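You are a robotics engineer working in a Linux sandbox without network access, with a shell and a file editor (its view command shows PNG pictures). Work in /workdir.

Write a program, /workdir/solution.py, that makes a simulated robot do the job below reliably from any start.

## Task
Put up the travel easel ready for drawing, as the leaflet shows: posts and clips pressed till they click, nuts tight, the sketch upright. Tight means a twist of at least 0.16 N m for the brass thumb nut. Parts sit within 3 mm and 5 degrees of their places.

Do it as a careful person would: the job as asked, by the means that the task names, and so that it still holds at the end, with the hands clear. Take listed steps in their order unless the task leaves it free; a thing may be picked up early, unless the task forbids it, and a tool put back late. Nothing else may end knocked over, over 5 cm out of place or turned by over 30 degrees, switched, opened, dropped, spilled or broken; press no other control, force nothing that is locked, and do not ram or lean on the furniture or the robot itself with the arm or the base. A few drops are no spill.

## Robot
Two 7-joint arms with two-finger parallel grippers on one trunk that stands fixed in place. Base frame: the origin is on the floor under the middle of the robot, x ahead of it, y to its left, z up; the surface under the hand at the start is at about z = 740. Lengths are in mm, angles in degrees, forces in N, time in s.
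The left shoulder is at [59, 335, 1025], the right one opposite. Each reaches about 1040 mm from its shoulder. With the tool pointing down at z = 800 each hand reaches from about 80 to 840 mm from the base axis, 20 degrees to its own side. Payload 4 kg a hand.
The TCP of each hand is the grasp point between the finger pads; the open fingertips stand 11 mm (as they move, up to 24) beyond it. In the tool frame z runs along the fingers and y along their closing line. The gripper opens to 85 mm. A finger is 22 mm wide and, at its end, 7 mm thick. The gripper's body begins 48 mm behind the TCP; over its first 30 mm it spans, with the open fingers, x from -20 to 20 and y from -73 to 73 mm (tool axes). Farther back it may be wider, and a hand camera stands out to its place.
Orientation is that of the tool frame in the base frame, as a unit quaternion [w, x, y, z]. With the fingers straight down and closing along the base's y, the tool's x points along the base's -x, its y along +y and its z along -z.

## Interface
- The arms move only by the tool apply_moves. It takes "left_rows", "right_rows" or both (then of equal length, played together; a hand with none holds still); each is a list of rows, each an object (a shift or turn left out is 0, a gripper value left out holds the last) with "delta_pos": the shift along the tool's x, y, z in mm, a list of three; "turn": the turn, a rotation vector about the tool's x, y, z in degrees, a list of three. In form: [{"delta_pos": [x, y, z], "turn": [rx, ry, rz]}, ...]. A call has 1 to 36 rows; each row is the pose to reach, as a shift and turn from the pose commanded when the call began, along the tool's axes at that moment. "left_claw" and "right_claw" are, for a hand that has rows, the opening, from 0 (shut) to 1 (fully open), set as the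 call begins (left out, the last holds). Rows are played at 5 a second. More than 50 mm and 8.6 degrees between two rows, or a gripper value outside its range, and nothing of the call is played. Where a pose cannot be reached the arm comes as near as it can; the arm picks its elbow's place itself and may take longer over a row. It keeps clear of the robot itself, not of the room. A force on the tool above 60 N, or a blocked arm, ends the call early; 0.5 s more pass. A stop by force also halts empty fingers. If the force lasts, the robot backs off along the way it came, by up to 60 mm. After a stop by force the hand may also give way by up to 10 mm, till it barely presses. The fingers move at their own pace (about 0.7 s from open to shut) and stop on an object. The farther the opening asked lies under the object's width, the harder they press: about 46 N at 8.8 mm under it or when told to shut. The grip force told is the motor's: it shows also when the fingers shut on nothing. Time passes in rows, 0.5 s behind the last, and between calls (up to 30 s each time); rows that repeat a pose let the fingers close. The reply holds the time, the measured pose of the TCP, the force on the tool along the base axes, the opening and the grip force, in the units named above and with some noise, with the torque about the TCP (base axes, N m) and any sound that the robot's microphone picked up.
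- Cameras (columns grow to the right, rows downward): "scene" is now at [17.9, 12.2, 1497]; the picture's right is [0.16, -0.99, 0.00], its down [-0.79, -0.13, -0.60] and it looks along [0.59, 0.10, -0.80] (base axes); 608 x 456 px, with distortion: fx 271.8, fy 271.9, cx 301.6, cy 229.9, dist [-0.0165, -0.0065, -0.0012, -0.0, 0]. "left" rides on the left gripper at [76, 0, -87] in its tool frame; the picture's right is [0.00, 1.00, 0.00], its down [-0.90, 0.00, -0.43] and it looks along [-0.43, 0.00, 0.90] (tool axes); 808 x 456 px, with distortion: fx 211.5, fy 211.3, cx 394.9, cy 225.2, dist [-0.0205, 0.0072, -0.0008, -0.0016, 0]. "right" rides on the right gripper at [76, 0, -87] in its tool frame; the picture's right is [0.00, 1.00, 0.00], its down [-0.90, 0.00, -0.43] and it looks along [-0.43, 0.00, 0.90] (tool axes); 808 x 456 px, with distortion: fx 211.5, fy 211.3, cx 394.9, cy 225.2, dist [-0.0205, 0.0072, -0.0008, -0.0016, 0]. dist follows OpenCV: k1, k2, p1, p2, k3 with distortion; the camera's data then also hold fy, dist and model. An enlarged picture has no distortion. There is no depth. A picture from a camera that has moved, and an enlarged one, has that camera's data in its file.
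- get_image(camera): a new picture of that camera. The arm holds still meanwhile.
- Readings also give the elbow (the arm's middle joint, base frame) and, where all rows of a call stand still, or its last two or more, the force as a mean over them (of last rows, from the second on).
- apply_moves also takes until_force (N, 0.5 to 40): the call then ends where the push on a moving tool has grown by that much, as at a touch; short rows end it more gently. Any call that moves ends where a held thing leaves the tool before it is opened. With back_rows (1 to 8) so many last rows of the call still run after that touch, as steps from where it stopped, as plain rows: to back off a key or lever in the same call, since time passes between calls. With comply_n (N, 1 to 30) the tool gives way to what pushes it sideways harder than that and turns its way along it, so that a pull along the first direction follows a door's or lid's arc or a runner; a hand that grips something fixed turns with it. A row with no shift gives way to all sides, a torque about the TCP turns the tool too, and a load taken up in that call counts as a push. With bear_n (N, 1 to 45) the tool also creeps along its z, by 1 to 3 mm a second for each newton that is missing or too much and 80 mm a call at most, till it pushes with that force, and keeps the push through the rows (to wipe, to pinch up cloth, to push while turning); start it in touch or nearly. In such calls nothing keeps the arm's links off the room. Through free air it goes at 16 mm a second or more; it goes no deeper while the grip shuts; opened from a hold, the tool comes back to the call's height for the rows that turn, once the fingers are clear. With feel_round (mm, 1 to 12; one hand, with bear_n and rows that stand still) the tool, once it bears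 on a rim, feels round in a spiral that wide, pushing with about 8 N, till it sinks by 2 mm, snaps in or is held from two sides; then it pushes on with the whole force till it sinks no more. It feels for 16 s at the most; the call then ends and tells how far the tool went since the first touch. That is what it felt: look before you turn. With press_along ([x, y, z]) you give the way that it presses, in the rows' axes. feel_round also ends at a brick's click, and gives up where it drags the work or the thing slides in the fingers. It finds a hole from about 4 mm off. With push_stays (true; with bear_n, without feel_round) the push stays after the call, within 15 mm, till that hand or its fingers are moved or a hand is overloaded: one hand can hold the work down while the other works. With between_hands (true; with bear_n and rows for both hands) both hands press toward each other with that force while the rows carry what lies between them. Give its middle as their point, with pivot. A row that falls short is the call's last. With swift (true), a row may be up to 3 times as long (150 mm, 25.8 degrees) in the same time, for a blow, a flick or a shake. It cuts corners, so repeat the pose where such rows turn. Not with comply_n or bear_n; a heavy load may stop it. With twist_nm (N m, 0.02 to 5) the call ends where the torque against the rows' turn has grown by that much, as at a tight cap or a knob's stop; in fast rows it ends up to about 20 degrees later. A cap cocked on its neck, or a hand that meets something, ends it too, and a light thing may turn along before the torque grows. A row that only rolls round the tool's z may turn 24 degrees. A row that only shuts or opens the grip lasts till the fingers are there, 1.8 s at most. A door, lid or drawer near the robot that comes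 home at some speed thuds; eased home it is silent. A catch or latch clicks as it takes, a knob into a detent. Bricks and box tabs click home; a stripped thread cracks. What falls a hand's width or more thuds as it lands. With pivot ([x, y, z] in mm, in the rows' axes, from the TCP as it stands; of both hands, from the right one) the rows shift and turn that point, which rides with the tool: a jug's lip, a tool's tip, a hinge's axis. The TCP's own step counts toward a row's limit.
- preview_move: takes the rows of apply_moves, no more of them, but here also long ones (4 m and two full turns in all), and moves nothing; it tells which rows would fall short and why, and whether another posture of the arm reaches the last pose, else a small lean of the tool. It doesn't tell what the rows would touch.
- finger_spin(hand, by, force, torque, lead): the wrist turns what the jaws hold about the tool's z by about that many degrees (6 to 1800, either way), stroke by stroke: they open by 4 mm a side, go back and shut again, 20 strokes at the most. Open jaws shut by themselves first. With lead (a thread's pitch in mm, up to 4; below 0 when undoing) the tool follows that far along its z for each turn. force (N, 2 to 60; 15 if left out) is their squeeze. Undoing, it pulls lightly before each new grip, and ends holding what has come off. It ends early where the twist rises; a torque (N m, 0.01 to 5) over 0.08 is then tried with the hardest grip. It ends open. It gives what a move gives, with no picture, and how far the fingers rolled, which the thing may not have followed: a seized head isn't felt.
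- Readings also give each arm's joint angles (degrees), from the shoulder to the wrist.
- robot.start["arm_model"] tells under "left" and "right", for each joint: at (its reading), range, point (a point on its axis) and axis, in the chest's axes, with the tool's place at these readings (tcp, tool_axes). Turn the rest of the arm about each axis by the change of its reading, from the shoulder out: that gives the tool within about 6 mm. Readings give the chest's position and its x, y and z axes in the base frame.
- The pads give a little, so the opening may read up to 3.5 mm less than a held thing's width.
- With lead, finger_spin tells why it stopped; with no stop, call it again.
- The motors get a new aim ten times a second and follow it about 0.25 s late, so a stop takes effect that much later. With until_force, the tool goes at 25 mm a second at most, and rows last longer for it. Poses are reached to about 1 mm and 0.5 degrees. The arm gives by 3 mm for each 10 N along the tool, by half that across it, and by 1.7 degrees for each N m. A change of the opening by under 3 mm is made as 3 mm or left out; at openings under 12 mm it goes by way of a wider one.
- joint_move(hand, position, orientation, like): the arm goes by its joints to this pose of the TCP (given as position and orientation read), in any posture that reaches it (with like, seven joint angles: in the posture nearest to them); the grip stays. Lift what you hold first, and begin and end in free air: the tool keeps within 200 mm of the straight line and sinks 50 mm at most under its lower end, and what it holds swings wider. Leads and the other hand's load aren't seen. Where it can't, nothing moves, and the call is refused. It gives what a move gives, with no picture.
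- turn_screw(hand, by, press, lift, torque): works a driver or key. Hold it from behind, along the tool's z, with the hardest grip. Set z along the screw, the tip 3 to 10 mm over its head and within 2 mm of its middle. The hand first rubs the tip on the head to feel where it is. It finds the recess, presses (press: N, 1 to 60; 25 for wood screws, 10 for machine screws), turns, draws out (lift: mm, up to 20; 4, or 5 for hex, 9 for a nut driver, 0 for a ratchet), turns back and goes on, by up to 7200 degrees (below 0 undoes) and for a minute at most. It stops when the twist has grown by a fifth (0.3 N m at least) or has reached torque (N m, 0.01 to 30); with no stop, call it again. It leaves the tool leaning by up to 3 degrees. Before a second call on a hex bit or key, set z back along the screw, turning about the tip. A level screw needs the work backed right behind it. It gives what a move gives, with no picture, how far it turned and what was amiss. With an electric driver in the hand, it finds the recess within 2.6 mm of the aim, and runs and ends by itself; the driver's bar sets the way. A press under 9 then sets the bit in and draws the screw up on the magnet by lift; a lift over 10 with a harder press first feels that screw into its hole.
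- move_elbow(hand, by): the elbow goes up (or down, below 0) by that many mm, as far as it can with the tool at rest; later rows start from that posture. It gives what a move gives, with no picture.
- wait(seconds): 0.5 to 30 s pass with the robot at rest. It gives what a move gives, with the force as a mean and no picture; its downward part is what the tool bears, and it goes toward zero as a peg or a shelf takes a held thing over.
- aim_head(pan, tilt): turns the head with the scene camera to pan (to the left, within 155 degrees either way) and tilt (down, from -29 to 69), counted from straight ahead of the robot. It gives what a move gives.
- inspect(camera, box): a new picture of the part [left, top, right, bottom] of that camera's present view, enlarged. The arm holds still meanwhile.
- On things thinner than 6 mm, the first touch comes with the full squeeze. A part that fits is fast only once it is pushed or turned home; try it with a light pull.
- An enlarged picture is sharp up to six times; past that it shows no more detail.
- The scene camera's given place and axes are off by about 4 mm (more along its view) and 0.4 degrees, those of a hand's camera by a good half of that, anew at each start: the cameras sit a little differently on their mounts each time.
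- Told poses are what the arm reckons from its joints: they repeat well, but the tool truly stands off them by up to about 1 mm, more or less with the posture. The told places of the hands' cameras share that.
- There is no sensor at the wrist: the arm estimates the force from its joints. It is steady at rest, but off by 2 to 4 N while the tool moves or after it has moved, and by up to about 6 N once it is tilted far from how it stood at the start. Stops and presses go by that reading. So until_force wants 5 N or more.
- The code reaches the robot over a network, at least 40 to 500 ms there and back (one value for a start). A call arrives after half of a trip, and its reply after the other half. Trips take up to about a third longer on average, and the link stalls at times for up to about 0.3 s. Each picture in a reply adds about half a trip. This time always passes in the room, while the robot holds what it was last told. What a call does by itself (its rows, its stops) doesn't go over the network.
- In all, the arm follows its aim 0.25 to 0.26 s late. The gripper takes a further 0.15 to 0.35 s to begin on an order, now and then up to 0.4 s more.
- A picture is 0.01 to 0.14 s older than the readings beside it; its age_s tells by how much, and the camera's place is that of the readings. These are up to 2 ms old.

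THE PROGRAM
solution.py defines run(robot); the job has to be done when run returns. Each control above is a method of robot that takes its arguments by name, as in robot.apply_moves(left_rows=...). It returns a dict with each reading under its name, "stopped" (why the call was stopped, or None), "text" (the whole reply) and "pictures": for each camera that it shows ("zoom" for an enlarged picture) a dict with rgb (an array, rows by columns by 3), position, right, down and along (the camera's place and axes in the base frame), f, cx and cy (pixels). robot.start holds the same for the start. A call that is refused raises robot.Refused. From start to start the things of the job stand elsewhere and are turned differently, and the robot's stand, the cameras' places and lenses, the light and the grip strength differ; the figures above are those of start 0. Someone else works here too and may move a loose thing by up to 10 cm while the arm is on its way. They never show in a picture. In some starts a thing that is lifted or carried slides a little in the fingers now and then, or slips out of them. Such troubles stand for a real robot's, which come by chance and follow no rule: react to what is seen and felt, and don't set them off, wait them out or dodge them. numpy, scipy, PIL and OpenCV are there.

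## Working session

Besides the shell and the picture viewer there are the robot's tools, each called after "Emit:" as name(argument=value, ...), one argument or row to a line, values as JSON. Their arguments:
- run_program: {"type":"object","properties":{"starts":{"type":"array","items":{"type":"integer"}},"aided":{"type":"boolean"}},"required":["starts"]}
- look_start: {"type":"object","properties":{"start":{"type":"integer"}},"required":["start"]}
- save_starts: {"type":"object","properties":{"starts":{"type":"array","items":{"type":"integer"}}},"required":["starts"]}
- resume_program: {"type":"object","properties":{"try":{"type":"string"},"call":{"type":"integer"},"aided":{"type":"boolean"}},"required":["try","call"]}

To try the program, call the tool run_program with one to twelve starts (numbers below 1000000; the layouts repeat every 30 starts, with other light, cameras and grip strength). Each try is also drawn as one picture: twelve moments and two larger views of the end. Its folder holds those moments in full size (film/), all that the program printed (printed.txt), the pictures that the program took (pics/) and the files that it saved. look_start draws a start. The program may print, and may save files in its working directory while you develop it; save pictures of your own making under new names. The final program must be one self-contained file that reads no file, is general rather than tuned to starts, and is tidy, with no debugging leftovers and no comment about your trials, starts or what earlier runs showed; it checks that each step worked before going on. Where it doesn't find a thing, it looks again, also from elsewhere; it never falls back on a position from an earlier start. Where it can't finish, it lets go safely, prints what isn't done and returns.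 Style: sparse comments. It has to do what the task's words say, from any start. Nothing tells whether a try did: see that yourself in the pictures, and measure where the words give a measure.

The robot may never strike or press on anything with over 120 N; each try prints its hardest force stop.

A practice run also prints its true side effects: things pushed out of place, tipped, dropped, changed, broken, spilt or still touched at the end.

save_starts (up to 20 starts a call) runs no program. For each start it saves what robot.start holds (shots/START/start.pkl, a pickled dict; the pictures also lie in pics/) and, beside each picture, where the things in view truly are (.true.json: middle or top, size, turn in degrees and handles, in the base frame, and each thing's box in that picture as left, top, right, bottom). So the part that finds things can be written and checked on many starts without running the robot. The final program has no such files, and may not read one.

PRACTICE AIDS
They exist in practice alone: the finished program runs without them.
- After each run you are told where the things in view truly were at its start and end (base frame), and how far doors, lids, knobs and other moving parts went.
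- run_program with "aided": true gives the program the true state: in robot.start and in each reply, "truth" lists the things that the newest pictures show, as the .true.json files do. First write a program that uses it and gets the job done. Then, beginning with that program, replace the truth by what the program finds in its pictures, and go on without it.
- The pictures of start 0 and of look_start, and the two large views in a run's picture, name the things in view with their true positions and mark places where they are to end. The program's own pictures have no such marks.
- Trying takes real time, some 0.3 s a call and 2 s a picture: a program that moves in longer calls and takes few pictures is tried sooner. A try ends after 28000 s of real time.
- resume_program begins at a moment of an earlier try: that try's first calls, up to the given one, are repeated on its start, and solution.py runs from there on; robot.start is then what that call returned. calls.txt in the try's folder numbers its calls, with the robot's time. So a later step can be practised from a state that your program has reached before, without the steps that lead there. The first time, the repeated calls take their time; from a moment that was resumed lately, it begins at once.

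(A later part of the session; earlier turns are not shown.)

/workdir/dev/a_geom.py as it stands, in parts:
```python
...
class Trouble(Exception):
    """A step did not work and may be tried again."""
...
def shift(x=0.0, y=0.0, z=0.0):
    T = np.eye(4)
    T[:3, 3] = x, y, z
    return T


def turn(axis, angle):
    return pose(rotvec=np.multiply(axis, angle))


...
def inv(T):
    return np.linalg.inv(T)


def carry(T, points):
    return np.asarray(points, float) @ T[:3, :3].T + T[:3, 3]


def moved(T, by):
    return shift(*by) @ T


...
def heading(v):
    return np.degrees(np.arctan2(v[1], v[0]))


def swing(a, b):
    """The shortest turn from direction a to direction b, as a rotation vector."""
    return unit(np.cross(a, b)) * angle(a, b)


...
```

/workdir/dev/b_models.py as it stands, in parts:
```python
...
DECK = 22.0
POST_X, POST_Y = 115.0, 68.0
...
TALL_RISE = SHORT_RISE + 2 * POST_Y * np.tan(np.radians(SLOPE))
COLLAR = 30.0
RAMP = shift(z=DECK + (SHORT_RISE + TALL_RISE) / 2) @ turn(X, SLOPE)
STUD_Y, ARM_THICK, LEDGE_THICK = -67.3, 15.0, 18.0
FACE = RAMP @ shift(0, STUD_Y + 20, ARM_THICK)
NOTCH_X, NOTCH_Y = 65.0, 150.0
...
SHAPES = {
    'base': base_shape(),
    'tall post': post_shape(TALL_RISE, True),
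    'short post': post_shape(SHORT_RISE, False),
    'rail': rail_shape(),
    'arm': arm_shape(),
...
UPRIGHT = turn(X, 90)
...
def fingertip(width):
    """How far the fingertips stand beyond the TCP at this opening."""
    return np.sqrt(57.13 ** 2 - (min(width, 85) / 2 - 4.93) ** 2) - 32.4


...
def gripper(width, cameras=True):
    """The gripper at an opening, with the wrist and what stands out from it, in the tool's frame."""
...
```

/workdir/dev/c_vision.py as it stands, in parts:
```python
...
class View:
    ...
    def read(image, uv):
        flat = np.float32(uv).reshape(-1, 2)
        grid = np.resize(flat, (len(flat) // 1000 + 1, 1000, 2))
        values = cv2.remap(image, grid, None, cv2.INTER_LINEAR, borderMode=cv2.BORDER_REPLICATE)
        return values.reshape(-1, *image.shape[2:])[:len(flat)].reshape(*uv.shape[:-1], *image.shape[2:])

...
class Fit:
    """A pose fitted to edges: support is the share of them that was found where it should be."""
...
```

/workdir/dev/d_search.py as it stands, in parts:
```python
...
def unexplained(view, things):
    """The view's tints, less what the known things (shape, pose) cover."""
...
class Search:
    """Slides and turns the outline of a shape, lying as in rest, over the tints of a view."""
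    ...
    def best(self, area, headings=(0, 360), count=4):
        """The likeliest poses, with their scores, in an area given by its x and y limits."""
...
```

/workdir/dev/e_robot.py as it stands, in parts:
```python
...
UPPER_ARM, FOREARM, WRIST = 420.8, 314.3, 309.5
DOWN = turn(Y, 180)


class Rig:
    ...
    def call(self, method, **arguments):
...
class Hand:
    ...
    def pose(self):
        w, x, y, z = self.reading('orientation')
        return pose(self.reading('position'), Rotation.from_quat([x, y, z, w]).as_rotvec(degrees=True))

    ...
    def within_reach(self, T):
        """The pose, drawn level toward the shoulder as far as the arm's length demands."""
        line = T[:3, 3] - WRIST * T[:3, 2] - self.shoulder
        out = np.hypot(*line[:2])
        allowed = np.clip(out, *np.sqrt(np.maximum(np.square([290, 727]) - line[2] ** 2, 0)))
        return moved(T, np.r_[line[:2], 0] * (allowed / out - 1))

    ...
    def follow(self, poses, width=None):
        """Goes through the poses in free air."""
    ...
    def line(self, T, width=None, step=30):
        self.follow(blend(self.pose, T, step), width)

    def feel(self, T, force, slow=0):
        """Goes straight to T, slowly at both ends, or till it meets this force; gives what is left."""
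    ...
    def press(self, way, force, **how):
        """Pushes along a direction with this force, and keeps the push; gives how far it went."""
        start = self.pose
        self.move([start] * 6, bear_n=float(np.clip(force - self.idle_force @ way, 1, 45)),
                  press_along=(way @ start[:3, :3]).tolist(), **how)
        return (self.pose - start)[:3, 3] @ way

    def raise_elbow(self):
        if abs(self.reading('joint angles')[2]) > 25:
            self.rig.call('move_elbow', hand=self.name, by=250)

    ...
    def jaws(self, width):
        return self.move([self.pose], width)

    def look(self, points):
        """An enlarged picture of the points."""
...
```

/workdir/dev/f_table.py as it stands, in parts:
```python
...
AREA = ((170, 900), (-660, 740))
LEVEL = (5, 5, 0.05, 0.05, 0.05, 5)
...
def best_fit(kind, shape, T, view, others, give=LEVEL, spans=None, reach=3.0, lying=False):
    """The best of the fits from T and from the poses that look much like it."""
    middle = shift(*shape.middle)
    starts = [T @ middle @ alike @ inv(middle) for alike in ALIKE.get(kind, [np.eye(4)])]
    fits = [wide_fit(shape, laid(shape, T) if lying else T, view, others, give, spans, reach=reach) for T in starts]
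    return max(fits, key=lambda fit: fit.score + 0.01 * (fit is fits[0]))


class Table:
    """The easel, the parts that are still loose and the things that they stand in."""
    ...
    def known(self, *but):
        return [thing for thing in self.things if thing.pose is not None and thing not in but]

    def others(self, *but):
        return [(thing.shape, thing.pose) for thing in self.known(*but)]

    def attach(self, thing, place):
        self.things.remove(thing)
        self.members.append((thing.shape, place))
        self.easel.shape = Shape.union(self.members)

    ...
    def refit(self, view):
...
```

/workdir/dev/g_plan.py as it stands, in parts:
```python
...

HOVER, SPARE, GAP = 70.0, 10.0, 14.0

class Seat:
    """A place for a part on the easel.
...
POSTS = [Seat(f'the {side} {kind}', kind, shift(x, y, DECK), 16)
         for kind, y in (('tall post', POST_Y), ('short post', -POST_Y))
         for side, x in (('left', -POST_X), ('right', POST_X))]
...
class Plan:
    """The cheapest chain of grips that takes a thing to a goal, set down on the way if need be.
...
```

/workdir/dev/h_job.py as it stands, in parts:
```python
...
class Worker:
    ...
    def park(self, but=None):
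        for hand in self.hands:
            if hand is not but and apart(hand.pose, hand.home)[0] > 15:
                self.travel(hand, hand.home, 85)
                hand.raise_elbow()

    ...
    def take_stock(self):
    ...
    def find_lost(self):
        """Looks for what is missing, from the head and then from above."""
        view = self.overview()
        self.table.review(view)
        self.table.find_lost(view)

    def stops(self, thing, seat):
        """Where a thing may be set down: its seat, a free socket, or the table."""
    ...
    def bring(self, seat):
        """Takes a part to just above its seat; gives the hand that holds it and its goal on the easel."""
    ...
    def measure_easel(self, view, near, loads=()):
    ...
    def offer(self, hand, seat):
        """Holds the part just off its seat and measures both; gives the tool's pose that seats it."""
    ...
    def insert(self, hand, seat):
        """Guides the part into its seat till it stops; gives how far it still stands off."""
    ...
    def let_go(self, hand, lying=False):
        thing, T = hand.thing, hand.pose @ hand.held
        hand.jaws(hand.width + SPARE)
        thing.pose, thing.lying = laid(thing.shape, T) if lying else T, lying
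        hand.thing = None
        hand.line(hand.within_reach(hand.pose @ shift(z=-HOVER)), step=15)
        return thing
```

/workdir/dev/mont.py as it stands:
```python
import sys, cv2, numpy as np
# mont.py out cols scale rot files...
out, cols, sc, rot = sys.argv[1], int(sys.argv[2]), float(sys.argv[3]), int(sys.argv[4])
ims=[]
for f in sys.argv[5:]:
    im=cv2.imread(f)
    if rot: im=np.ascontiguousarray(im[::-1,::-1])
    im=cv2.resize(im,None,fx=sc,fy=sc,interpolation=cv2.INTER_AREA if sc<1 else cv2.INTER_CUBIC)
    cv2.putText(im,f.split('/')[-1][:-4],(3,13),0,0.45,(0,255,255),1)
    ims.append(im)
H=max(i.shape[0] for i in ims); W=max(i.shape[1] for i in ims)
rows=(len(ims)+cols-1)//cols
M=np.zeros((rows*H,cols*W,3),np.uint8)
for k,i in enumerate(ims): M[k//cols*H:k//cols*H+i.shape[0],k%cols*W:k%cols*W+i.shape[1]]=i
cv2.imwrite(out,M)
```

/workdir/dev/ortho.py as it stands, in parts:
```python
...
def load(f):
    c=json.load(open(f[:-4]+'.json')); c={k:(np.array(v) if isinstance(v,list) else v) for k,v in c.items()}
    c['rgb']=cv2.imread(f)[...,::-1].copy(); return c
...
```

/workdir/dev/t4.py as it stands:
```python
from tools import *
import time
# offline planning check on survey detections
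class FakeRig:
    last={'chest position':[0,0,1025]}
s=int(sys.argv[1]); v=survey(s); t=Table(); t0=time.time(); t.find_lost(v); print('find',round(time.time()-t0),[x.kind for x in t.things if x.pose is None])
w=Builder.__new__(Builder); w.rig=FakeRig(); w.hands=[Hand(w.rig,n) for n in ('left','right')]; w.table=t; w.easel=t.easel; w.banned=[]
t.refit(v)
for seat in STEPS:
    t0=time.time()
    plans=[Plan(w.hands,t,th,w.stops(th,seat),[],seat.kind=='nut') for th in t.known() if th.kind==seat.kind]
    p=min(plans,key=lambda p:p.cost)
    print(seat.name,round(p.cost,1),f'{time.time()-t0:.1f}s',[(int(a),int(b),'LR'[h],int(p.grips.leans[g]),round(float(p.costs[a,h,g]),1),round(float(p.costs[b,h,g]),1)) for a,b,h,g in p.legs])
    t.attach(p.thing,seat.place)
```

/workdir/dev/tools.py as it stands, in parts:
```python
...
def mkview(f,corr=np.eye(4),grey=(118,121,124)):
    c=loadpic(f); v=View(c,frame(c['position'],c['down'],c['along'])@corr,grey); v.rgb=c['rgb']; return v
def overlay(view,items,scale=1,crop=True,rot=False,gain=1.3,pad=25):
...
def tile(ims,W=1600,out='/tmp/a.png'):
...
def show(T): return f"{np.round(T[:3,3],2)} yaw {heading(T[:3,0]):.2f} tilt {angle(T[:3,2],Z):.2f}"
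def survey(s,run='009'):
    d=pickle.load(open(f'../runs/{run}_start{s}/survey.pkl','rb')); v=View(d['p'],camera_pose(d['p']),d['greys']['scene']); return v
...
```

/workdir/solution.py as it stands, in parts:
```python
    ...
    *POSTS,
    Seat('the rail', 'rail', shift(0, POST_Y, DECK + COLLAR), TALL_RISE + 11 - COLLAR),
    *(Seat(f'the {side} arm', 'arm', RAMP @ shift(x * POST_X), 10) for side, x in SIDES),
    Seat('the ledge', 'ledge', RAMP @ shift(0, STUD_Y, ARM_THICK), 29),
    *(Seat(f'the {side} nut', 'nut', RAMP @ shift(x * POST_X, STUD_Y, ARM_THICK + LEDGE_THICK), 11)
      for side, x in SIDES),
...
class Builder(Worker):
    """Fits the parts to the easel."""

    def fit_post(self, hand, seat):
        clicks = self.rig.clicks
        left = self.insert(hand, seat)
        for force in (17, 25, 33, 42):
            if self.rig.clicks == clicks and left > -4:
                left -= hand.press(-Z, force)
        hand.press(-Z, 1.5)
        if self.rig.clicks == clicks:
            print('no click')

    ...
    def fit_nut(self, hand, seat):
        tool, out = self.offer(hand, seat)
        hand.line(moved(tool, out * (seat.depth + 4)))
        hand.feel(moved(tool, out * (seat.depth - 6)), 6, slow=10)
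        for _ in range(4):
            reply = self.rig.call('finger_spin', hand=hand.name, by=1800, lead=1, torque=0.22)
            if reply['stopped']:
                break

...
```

```bash
cd /workdir/dev && cat > i_steps.py <<'E'


# ---------------------------------------------------------------- the leaflet's steps

SIDES = (('left', -1), ('right', 1))
LEDGE = RAMP @ shift(0, STUD_Y, ARM_THICK)
PENCIL = LEDGE @ shift(0, -13.2, LEDGE_THICK + 3.5)
STANDING, LADDER_WIDTH = 53.0, 60.0


def leaning(kind, place, slant):
    """A sheet that stands against the ledge, raised by slant from its place."""
    return place @ shift(y=SHAPES[kind].corners[:, 2].max() * np.sin(np.radians(slant))) @ turn(X, slant)


def sheet_seat(kind, place):
    length = SHAPES[kind].corners[:, 1].max()
    upright = shift(*carry(place, (0, length, 0))) @ shift(0, -LADDER_WIDTH / 2, 12 - length) @ UPRIGHT
    return Seat(f'the {kind}', kind, place, 16, Z, leaning(kind, place @ shift(y=0.5), STANDING), upright)


STEPS = [
    *POSTS,
    Seat('the rail', 'rail', shift(0, POST_Y, DECK + COLLAR), TALL_RISE + 11 - COLLAR),
    *(Seat(f'the {side} arm', 'arm', RAMP @ shift(x * POST_X), 10) for side, x in SIDES),
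    Seat('the ledge', 'ledge', LEDGE, 29),
    *(Seat(f'the {side} nut', 'nut', LEDGE @ shift(x * POST_X, 0, LEDGE_THICK), 11) for side, x in SIDES),
    sheet_seat('board', FACE),
    sheet_seat('pad', FACE @ shift(z=6)),
    *(Seat(f'the {side} clip', 'clip', FACE @ shift(x * NOTCH_X, NOTCH_Y, 7.5), 24, FACE[:3, 1],
           FACE @ shift(x * NOTCH_X, NOTCH_Y + 9.5, 7.5)) for side, x in SIDES),
    Seat('the eraser', 'eraser', shift(177, -15, DECK - 14), 14),
    Seat('the bottle', 'bottle', shift(177, -66, DECK - 14), 14),
    Seat('the pencil', 'pencil', PENCIL, 0, Z, shift(*PENCIL[:3, 3] + 6 * Z)),
]


class Builder(Worker):
    """Fits the parts to the easel."""

    def fit_post(self, hand, seat):
        clicks = self.rig.clicks
        left = self.insert(hand, seat)
        for force in (17, 25, 33, 42):
            if self.rig.clicks == clicks and left > -4:
                left -= hand.press(-Z, force)
        hand.press(-Z, 1.5)
        if self.rig.clicks == clicks:
            print('no click')
        self.let_go(hand)

    def fit_plain(self, hand, seat):
        self.insert(hand, seat)
        self.let_go(hand)

    def fit_nut(self, hand, seat):
        tool, out = self.offer(hand, seat)
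        hand.line(moved(tool, out * (seat.depth + 4)))
        hand.feel(moved(tool, out * (seat.depth - 6)), 6, slow=10)
        for _ in range(4):
            reply = self.rig.call('finger_spin', hand=hand.name, by=1800, lead=1, torque=0.22)
            if reply['stopped']:
                break
        self.let_go(hand)

    def fit_sheet(self, hand, seat):
        """Stands the sheet against the ledge and lowers it as it leans on the rear finger."""
        self.insert(hand, seat)
        E, length = self.easel.pose, hand.thing.shape.corners[:, 1].max()
        start = inv(E) @ hand.pose
        rear = int(start[1, 1] < 0)
        finger = gripper(round(LADDER_WIDTH)).solids[rear]
        tops = [carry(leaning(seat.kind, seat.place, slant), (0, length, 0)) for slant in np.linspace(STANDING, 0, 19)]
        tops += [tops[-1] + Y * back for back in (2, 4)]
        overlap = tops[0][2] - carry(start, finger)[:, 2].min()
        upright, poses = swing(start[:3, 1] * (1 - 2 * rear), Y), []
        for k, top in enumerate(tops[3:], 1):
            T = shift(*start[:3, 3]) @ pose(rotvec=upright * min(k / 6, 1)) @ shift(*-start[:3, 3]) @ start
            T = moved(T, Z * (top[2] - np.interp(k, (0, 8), (overlap, 13)) - carry(T, finger)[:, 2].min()))
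            T = moved(T, Y * (LADDER_WIDTH * (rear - 0.5) + carry(inv(T), top)[1]) / T[1, 1])
            if seat.kind == 'pad':
                T = moved(T, Z * max(1.5 - carry(inv(seat.place) @ T, finger)[:, 2].min(), 0) / FACE[2, 2])
            poses.append(E @ T)
        hand.jaws(22)
        hand.thing.pose, hand.thing = E @ seat.place, None
        hand.follow(poses, LADDER_WIDTH)
        hand.withdraw()

    fit_board = fit_pad = fit_sheet

    def fit_clip(self, hand, seat):
        """Starts the clip on the edge, then pushes on its spine with the shut fingers."""
        clicks = self.rig.clicks
        tool, out = self.offer(hand, seat)
        hand.line(moved(tool, out * (seat.depth - 4)))
        left = hand.feel(tool, 8, slow=10)
        hand.jaws(hand.width + SPARE)
        hand.thing.pose, hand.thing = self.easel.pose @ seat.place, None
        corners = [carry(hand.pose, (side * 6, 0, fingertip(14) - 5)) for side in (-1, 1)]
        nose = min(corners, key=lambda corner: corner @ out)
        home = self.easel.pose @ seat.place
        pushed = moved(hand.pose, home[:3, 3] + 6.6 * out - 2 * (self.easel.pose @ FACE)[:3, 2] - nose)
        hand.line(moved(hand.pose, out * 16))
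        hand.line(moved(pushed, out * (14 + left)), 14)
        left = hand.feel(moved(pushed, -2 * out), 7) - 2
        for force in (10, 14, 18, 24, 30):
            if self.rig.clicks == clicks and left > -4:
                left -= hand.press(-out, force)
        hand.press(-out, 1.5)
        hand.line(moved(hand.pose, out * 8))
        hand.withdraw()

    def fit_pencil(self, hand, seat):
        tool, out = self.offer(hand, seat)
        hand.feel(tool, 7)
        self.let_go(hand)

    def put(self, seat):
        for _ in range(5):
            try:
                hand, chosen = self.bring(seat)
                thing = hand.thing
                getattr(self, 'fit_' + seat.kind.split()[-1], self.fit_plain)(hand, chosen)
                self.check(hand, thing, chosen)
                return self.table.attach(thing, chosen.place)
            except Trouble as trouble:
                print(f'{seat.name}: {trouble}')
                self.recover()
        raise Trouble('gave up')

    def check(self, hand, thing, seat):
        home = self.easel.pose @ seat.place
        thing.pose = home
        view = hand.look(thing.corners(30))
        self.measure_easel(view, home[:3, 3])
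        home = self.easel.pose @ seat.place
        fit = Fit(thing.shape, home, [view], self.table.others(thing), (2, 2, 2, 1.5, 1.5, 1.5), home @ shift(*thing.shape.middle))
        return fit


def run(robot):
    builder = Builder(robot)
    builder.take_stock()
    for seat in STEPS:
        builder.put(seat)
    builder.park()
E
python3 - <<'E'
def sub(f,a,b,n=1):
    s=open(f).read(); assert s.count(a)>=1,(f,a); open(f,'w').write(s.replace(a,b,n))
sub('e_robot.py','''    def raise_elbow(self):''','''    def withdraw(self):
        self.line(self.within_reach(self.pose @ shift(z=-HOVER)), step=15)

    def raise_elbow(self):''')
sub('e_robot.py',"DOWN = turn(Y, 180)\n","DOWN = turn(Y, 180)\nHOVER = 70.0\n")
sub('g_plan.py',"HOVER, SPARE, GAP = 70.0, 10.0, 14.0","SPARE, GAP = 10.0, 14.0")
sub('h_job.py','''        hand.line(hand.within_reach(hand.pose @ shift(z=-HOVER)), step=15)
        return thing
''','''        hand.withdraw()

    def recover(self):
        """Empties the hands, and finds again what is no longer where it was."""
        for hand in self.hands:
            if hand.thing and hand.width < 3:
                hand.thing = None
            if hand.thing:
                raise Trouble('still holding')
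        self.find_lost()
''')
E
for s in 1 9 11 18 24 27; do python3 t4.py $s | tail -9; done
```

```text
the left nut 0.2 0.4s [(0, 9, 'R', 0, 0.0, 0.2)]
the right nut 0.2 0.5s [(0, 9, 'L', 0, 0.0, 0.2)]
the board 1.8 0.4s [(0, 1, 'L', 45, 1.1, 0.7)]
the pad 0.7 0.5s [(0, 1, 'L', 30, 0.3, 0.3)]
the left clip 7.0 0.6s [(0, 161, 'R', 45, 2.1, 0.8), (161, 1, 'L', 75, 0.5, 0.1)]
the right clip inf 0.5s []
the eraser 0.0 0.7s [(0, 1, 'R', 0, 0.0, 0.0)]
the bottle 0.0 0.5s [(0, 4, 'R', 0, 0.0, 0.0)]
the pencil 0.7 0.7s [(0, 1, 'L', 0, 0.4, 0.4)]
the right arm 0.3 0.3s [(0, 1, 'R', 15, 0.2, 0.1)]
the ledge 0.9 0.3s [(0, 1, 'L', 0, 0.4, 0.6)]
the left nut 0.2 0.5s [(0, 1, 'L', 0, 0.0, 0.2)]
the right nut 0.2 0.4s [(0, 1, 'L', 0, 0.0, 0.2)]
the board 1.8 0.5s [(0, 1, 'L', 15, 0.9, 0.9)]
the pad 0.3 0.5s [(0, 1, 'L', 15, 0.1, 0.1)]
the left clip 2.7 0.9s [(0, 1, 'L', 60, 2.0, 0.8)]
the right clip 6.6 0.6s [(0, 311, 'R', 30, 1.0, 1.9), (311, 1, 'R', 75, 0.1, 0.0)]
the eraser 0.5 0.6s [(0, 2, 'R', 15, 0.2, 0.2)]
the left nut 0.2 0.5s [(0, 1, 'R', 0, 0.0, 0.2)]
the right nut 0.2 0.4s [(0, 4, 'L', 0, 0.0, 0.2)]
the board 1.8 0.5s [(0, 1, 'L', 15, 0.9, 0.9)]
the pad 0.2 0.5s [(0, 1, 'L', 15, 0.1, 0.1)]
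the left clip 5.3 0.7s [(0, 103, 'R', 0, 0.0, 0.0), (103, 1, 'L', 60, 1.3, 0.5)]
the right clip 5.9 0.5s [(0, 131, 'R', 30, 0.5, 1.5), (131, 1, 'R', 75, 0.1, 0.2)]
the eraser 0.0 0.6s [(0, 1, 'R', 0, 0.0, 0.0)]
the bottle 0.4 0.9s [(0, 9, 'R', 15, 0.4, 0.1)]
the pencil inf 1.1s []
the left nut 0.2 0.5s [(0, 9, 'R', 0, 0.0, 0.2)]
the right nut 0.2 0.4s [(0, 9, 'L', 0, 0.0, 0.2)]
the board 1.8 0.5s [(0, 1, 'L', 15, 0.9, 1.0)]
the pad 0.2 0.6s [(0, 1, 'L', 15, 0.1, 0.1)]
the left clip 6.9 0.9s [(0, 74, 'L', 60, 2.3, 0.9), (74, 1, 'L', 75, 0.1, 0.0)]
the right clip 7.8 0.8s [(0, 66, 'R', 30, 0.7, 3.1), (66, 2, 'R', 75, 0.3, 0.2)]
the eraser 0.4 0.7s [(0, 2, 'R', 15, 0.2, 0.2)]
the bottle 0.0 0.7s [(0, 3, 'R', 0, 0.0, 0.0)]
the pencil 0.3 1.1s [(0, 1, 'L', 0, 0.2, 0.2)]
the left nut 1.3 0.5s [(0, 9, 'R', 0, 0.0, 1.3)]
the right nut 1.8 0.4s [(0, 9, 'R', 0, 0.0, 1.8)]
the board 1.6 0.5s [(0, 1, 'L', 0, 0.8, 0.8)]
the pad 0.0 0.5s [(0, 1, 'L', 0, 0.0, 0.0)]
the left clip 1.2 0.6s [(0, 1, 'L', 45, 0.7, 0.5)]
the right clip 5.5 0.7s [(0, 211, 'L', 15, 0.2, 0.4), (211, 1, 'L', 60, 1.4, 0.0)]
the eraser 0.0 0.6s [(0, 1, 'R', 0, 0.0, 0.0)]
the bottle 0.0 0.7s [(0, 8, 'R', 0, 0.0, 0.0)]
the pencil 0.3 1.1s [(0, 1, 'R', 0, 0.2, 0.2)]
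the left nut 0.4 0.6s [(0, 1, 'R', 0, 0.0, 0.4)]
the right nut 2.3 0.4s [(0, 4, 'L', 0, 2.1, 0.2)]
the board 1.5 0.5s [(0, 1, 'L', 45, 0.8, 0.7)]
the pad 0.0 0.5s [(0, 1, 'L', 0, 0.0, 0.0)]
the left clip 4.7 0.6s [(0, 214, 'R', 0, 0.0, 0.0), (214, 1, 'L', 60, 1.2, 0.0)]
the right clip 4.9 0.6s [(0, 238, 'R', 0, 0.0, 0.1), (238, 1, 'L', 60, 1.2, 0.1)]
the eraser 4.1 0.8s [(0, 29, 'R', 30, 0.3, 0.3), (29, 2, 'L', 0, 0.0, 0.0)]
the bottle 0.0 0.7s [(0, 3, 'R', 0, 0.0, 0.0)]
the pencil 0.3 0.8s [(0, 1, 'R', 0, 0.2, 0.2)]Traceback (most recent call last):
  File "/workdir/dev/t4.py", line 12, in <module>
    p=min(plans,key=lambda p:p.cost)
ValueError: min() iterable argument is empty
```

```bash
cd /workdir/dev && cat > t5.py <<'E'
from tools import *
import time
class FakeRig:
    last={'chest position':[0,0,1025]}
def prep(s,upto):
    f=f'/tmp/t5_{s}.pkl'
    v=survey(s); t=Table()
    if os.path.exists(f):
        P,t.seen_spots=pickle.load(open(f,'rb'))
        for th,p in zip(t.things,P): th.pose=p
    else:
        t.find_lost(v); t.refit(v); pickle.dump(([x.pose for x in t.things],t.seen_spots),open(f,'wb'))
    w=Builder.__new__(Builder); w.rig=FakeRig(); w.hands=[Hand(w.rig,n) for n in ('left','right')]; w.table=t; w.easel=t.easel; w.banned=[]
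    for seat in STEPS[:upto]:
        t.attach([x for x in t.things if x.kind==seat.kind][0],seat.place)
    return w,v
if __name__=='__main__':
    s,k=int(sys.argv[1]),int(sys.argv[2]); w,v=prep(s,k); seat=STEPS[k]
    print('missing',[x.kind for x in w.table.things if x.pose is None], 'easel',show(w.easel.pose))
    for th in w.table.known():
        print('  ',th.kind,np.round(carry(th.pose,th.shape.middle)),round(heading(th.pose[:3,0])))
    for th in w.table.known():
        if th.kind==seat.kind:
            p=Plan(w.hands,w.table,th,w.stops(th,seat),[])
            print(th.kind,show(th.pose),p.cost,p.legs)
            for st in range(3): print(' stop',st,[ (('LR'[h]),int(p.grips.leans[g]),round(float(p.costs[st,h,g]),1)) for h,g in np.argwhere(np.isfinite(p.costs[st]))][:14])
E
python3 t5.py 1 12; python3 t5.py 11 16; python3 t5.py 9 15 | head -8
```

```text
missing [] easel [645.41 136.73 740.36] yaw -82.78 tilt 0.10
   base [647. 107. 817.] -83
   leaflet [902.   3. 871.] -90
   rack [591. 501. 754.] -8
   holder [ 632. -193.  750.] -14
   cradle [493. 160. 748.] -103
   pencil [495. 156. 756.] -103
   bottle [ 448. -166.  776.] 136
   eraser [ 441. -296.  753.] -62
   clip [ 704. -397.  753.] -98
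   clip [ 742. -294.  753.] -96
clip [ 703.8  -396.73  764.8 ] yaw -97.57 tilt 90.00 7.017324939052227 [(0, np.int64(161), np.int64(1), np.int64(19)), (np.int64(161), np.int64(1), np.int64(0), np.int64(22))]
 stop 0 [('R', 0, 0.0), ('R', 15, 0.1), ('R', 30, 1.3), ('R', 30, 3.1), ('R', 45, 2.1), ('R', 0, 0.2), ('R', 15, 0.2), ('R', 30, 1.4), ('R', 45, 2.2)]
 stop 1 [('L', 75, 0.1), ('L', 75, 1.6), ('L', 90, 1.1), ('L', 75, 0.3), ('L', 75, 1.8), ('L', 90, 0.4), ('L', 90, 1.2)]
 stop 2 [('L', 90, 1.1), ('L', 90, 0.2), ('L', 75, 1.6), ('L', 75, 0.2), ('L', 90, 1.2), ('L', 90, 0.4), ('L', 75, 1.7), ('L', 75, 0.3)]
clip [ 741.96 -293.81  764.8 ] yaw -95.68 tilt 90.00 7.014569941152739 [(0, np.int64(161), np.int64(1), np.int64(19)), (np.int64(161), np.int64(1), np.int64(0), np.int64(22))]
 stop 0 [('L', 60, 3.1), ('R', 0, 0.1), ('R', 15, 0.1), ('R', 15, 2.0), ('R', 30, 0.8), ('R', 30, 1.2), ('R', 45, 2.5), ('R', 45, 2.1), ('R', 0, 0.7), ('R', 15, 0.2), ('R', 15, 2.2), ('R', 30, 0.8), ('R', 30, 1.5), ('R', 45, 2.5)]
 stop 1 [('L', 75, 0.1), ('L', 75, 1.6), ('L', 90, 1.1), ('L', 75, 0.3), ('L', 75, 1.8), ('L', 90, 0.4), ('L', 90, 1.2)]
 stop 2 [('L', 90, 1.1), ('L', 90, 0.2), ('L', 75, 1.6), ('L', 75, 0.2), ('L', 90, 1.2), ('L', 90, 0.4), ('L', 75, 1.7), ('L', 75, 0.3)]
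missing [] easel [550.72  83.55 739.97] yaw -89.69 tilt 0.15
   base [548.  53. 818.] -90
   leaflet [839. 175. 871.] -94
   rack [497. 481. 754.] 28
   holder [ 555. -274.  750.] -5
   cradle [420.  36. 748.] -89
   pencil [423.  31. 756.] -89
pencil [423.22  31.3  755.7 ] yaw -88.97 tilt 0.00 inf []
 stop 0 []
 stop 1 [('L', 15, 0.2), ('L', 15, 0.2), ('L', 0, 0.2), ('L', 0, 0.2), ('L', 15, 0.4), ('L', 15, 0.4), ('L', 0, 0.4), ('L', 0, 0.4), ('L', 15, 0.6), ('L', 15, 0.4), ('L', 15, 0.4), ('L', 15, 0.4), ('L', 0, 0.4), ('L', 0, 0.4)]
 stop 2 [('L', 0, 0.2), ('L', 0, 0.4), ('L', 0, 0.4)]
missing ['bottle'] easel [551.83   4.76 739.24] yaw -79.48 tilt 0.13
   base [555. -25. 818.] -79
   leaflet [ 810. -125.  871.] -80
   rack [467. 380. 754.] 5
   holder [ 526. -355.  750.] 0
   cradle [359.  -3. 748.] -125
   pencil [356.  -7. 756.] -125
```

```bash
cd /workdir/dev && python3 t5.py 1 13 | tail -4; cat > /tmp/d.py <<'E'
import sys; sys.path.insert(0,'/workdir/dev')
from t5 import *
w,v=prep(9,0); t=w.table; th=[x for x in t.things if x.kind=='bottle'][0]
tints=unexplained(v,t.others())
F=Search(v,tints,th.shape,np.eye(4)).best(AREA)
ims=[]
for sc,T in F:
    f=best_fit('bottle',th.shape,T,v,t.others(),LEVEL,None,4,True); print(round(sc,2),show(T),round(f.support,2),round(f.tint,2))
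    ims.append(overlay(v,[(th.shape,f.pose)],4))
tile(ims)
import json
print([ (x['name'],x['centre']) for x in (lambda d:d if isinstance(d,list) else d['things'])(json.load(open('/workdir/shots/9/pics/000_scene.true.json'))) if 'bottle' in x['name']])
E
python3 /tmp/d.py
```

```text
clip [ 741.96 -293.81  764.8 ] yaw -95.68 tilt 90.00 inf []
 stop 0 [('L', 60, 3.1), ('R', 0, 0.1), ('R', 15, 0.1), ('R', 15, 2.0), ('R', 30, 0.8), ('R', 30, 1.2), ('R', 45, 2.5), ('R', 45, 2.1), ('R', 0, 0.7), ('R', 15, 0.2), ('R', 15, 2.2), ('R', 30, 0.8), ('R', 30, 1.5), ('R', 45, 2.5)]
 stop 1 [('L', 90, 0.4), ('L', 90, 0.7)]
 stop 2 [('L', 90, 0.6), ('L', 90, 0.2)]
0.68 [ 329.72 -305.8   740.  ] yaw -13.66 tilt 0.00 0.45 0.68
[('sealed sepia bottle', [330.0, -313.0, 776.0])]
```

View /tmp/a.png

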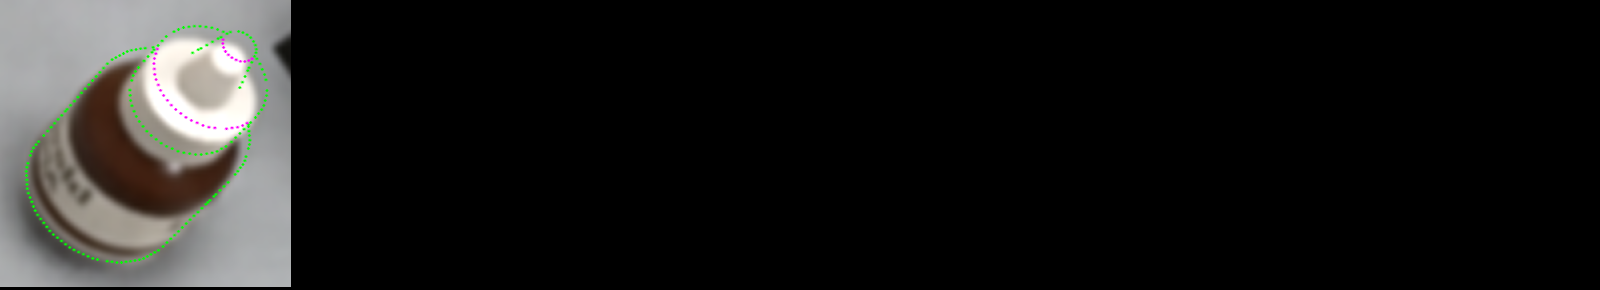

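```bash
cd /workdir/dev && python3 mont.py /tmp/a.png 6 0.33 1 ../runs/006_start0/pics/*_zoom.png; python3 -c "
import json
d=json.load(open('/workdir/shots/0/pics/000_scene.true.json'))
L=d if isinstance(d,list) else d['things']
for x in L: print(x['name'],x['centre'],x['size'],x['yaw'])" | tail -12
```

```text
easel ledge [553.0, 392.0, 752.0] [280.0, 42.0, 25.0] 3.0
notched plywood board [518.0, 534.0, 824.0] [280.0, 14.0, 157.0] -6.0
spiral drawing pad [512.0, 480.0, 820.0] [212.0, 9.0, 148.0] -6.0
green drafting pencil [439.0, 185.0, 756.0] [172.0, 8.0, 7.0] -84.0
blue gum eraser [705.0, -315.0, 753.0] [40.0, 14.0, 26.0] -159.0
sealed sepia bottle [493.0, -360.0, 776.0] [29.0, 29.0, 72.0] 12.0
short easel post [507.0, -276.0, 750.0] [20.0, 20.0, 56.0] 178.0
short easel post [437.0, 12.0, 750.0] [20.0, 20.0, 56.0] 104.0
tall easel post [556.0, -215.0, 804.0] [26.0, 20.0, 120.0] 0.0
tall easel post [604.0, -215.0, 804.0] [26.0, 20.0, 120.0] -90.0
brass thumb nut [430.0, -136.0, 746.0] [24.0, 24.0, 13.0] 179.0
brass thumb nut [449.0, -60.0, 746.0] [24.0, 24.0, 13.0] -145.0
```

View /tmp/a.png

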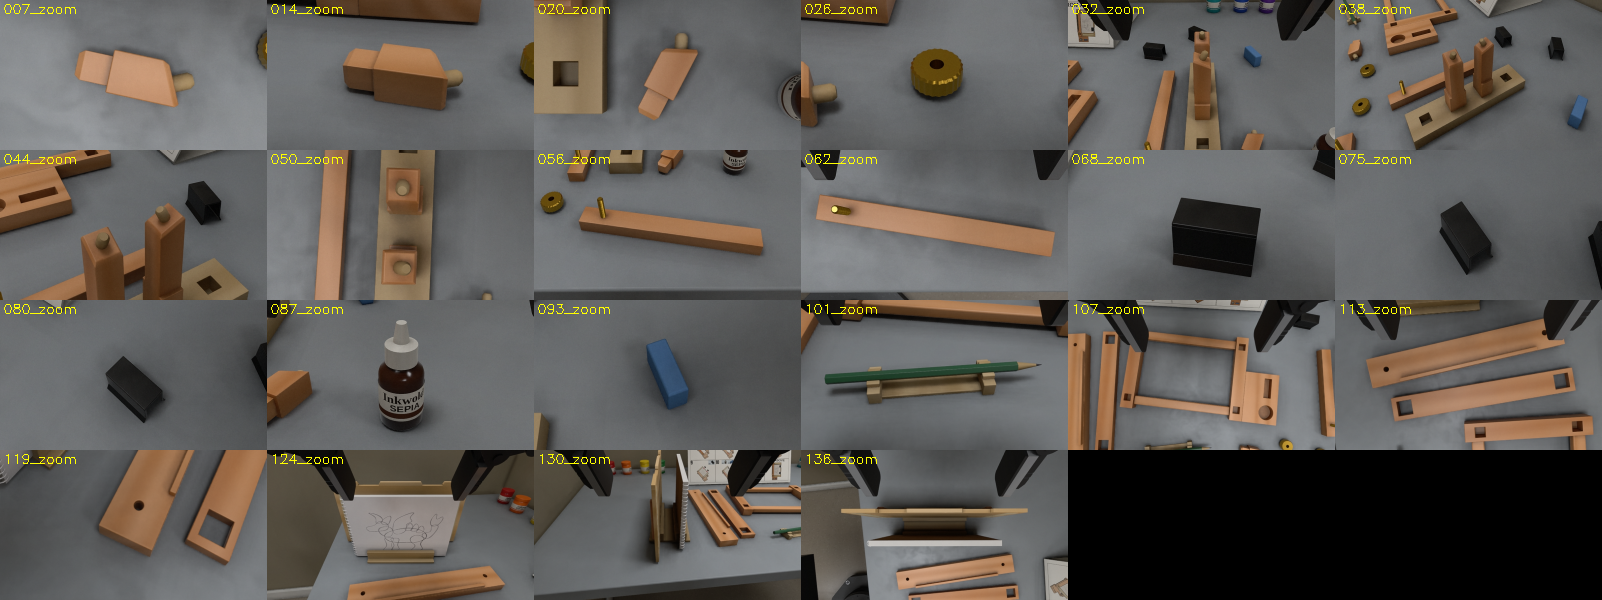

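```bash
cd /workdir/dev && cat > /tmp/d.py <<'E'
import sys; sys.path.insert(0,'/workdir/dev')
from tools import *
ims=[]
for n,kind,T in (('087','bottle',shift(493,-360,740)),('093','eraser',shift(705,-315,740)@turn(Z,-159+90)),('101','pencil',shift(439,185,755.7)@turn(Z,-84))):
    v=mkview(f'/workdir/runs/006_start0/pics/{n}_zoom.png',grey=(100,102,105))
    f=best_fit(kind,SHAPES[kind],T,v,[],(5,5,1.5,0.4,0.4,5),(8,8,0,0,0,5))
    print(kind,show(f.pose),round(f.support,2),round(f.tint,2),f.swell)
    ims.append(overlay(v,[(SHAPES[kind],f.pose)],2 if kind!='pencil' else 1.3,rot=True,gain=1.6))
tile(ims)
E
python3 /tmp/d.py
```

```text
bottle [ 493.73 -361.04  739.73] yaw -0.31 tilt 0.11 0.95 0.75 -0.0030041868216347826
eraser [ 706.63 -315.51  738.76] yaw -68.42 tilt 0.37 0.77 0.82 -0.2089446025357176
pencil [441.23 182.6  755.79] yaw -83.92 tilt 0.01 0.79 0.85 0.056171798279422404
```

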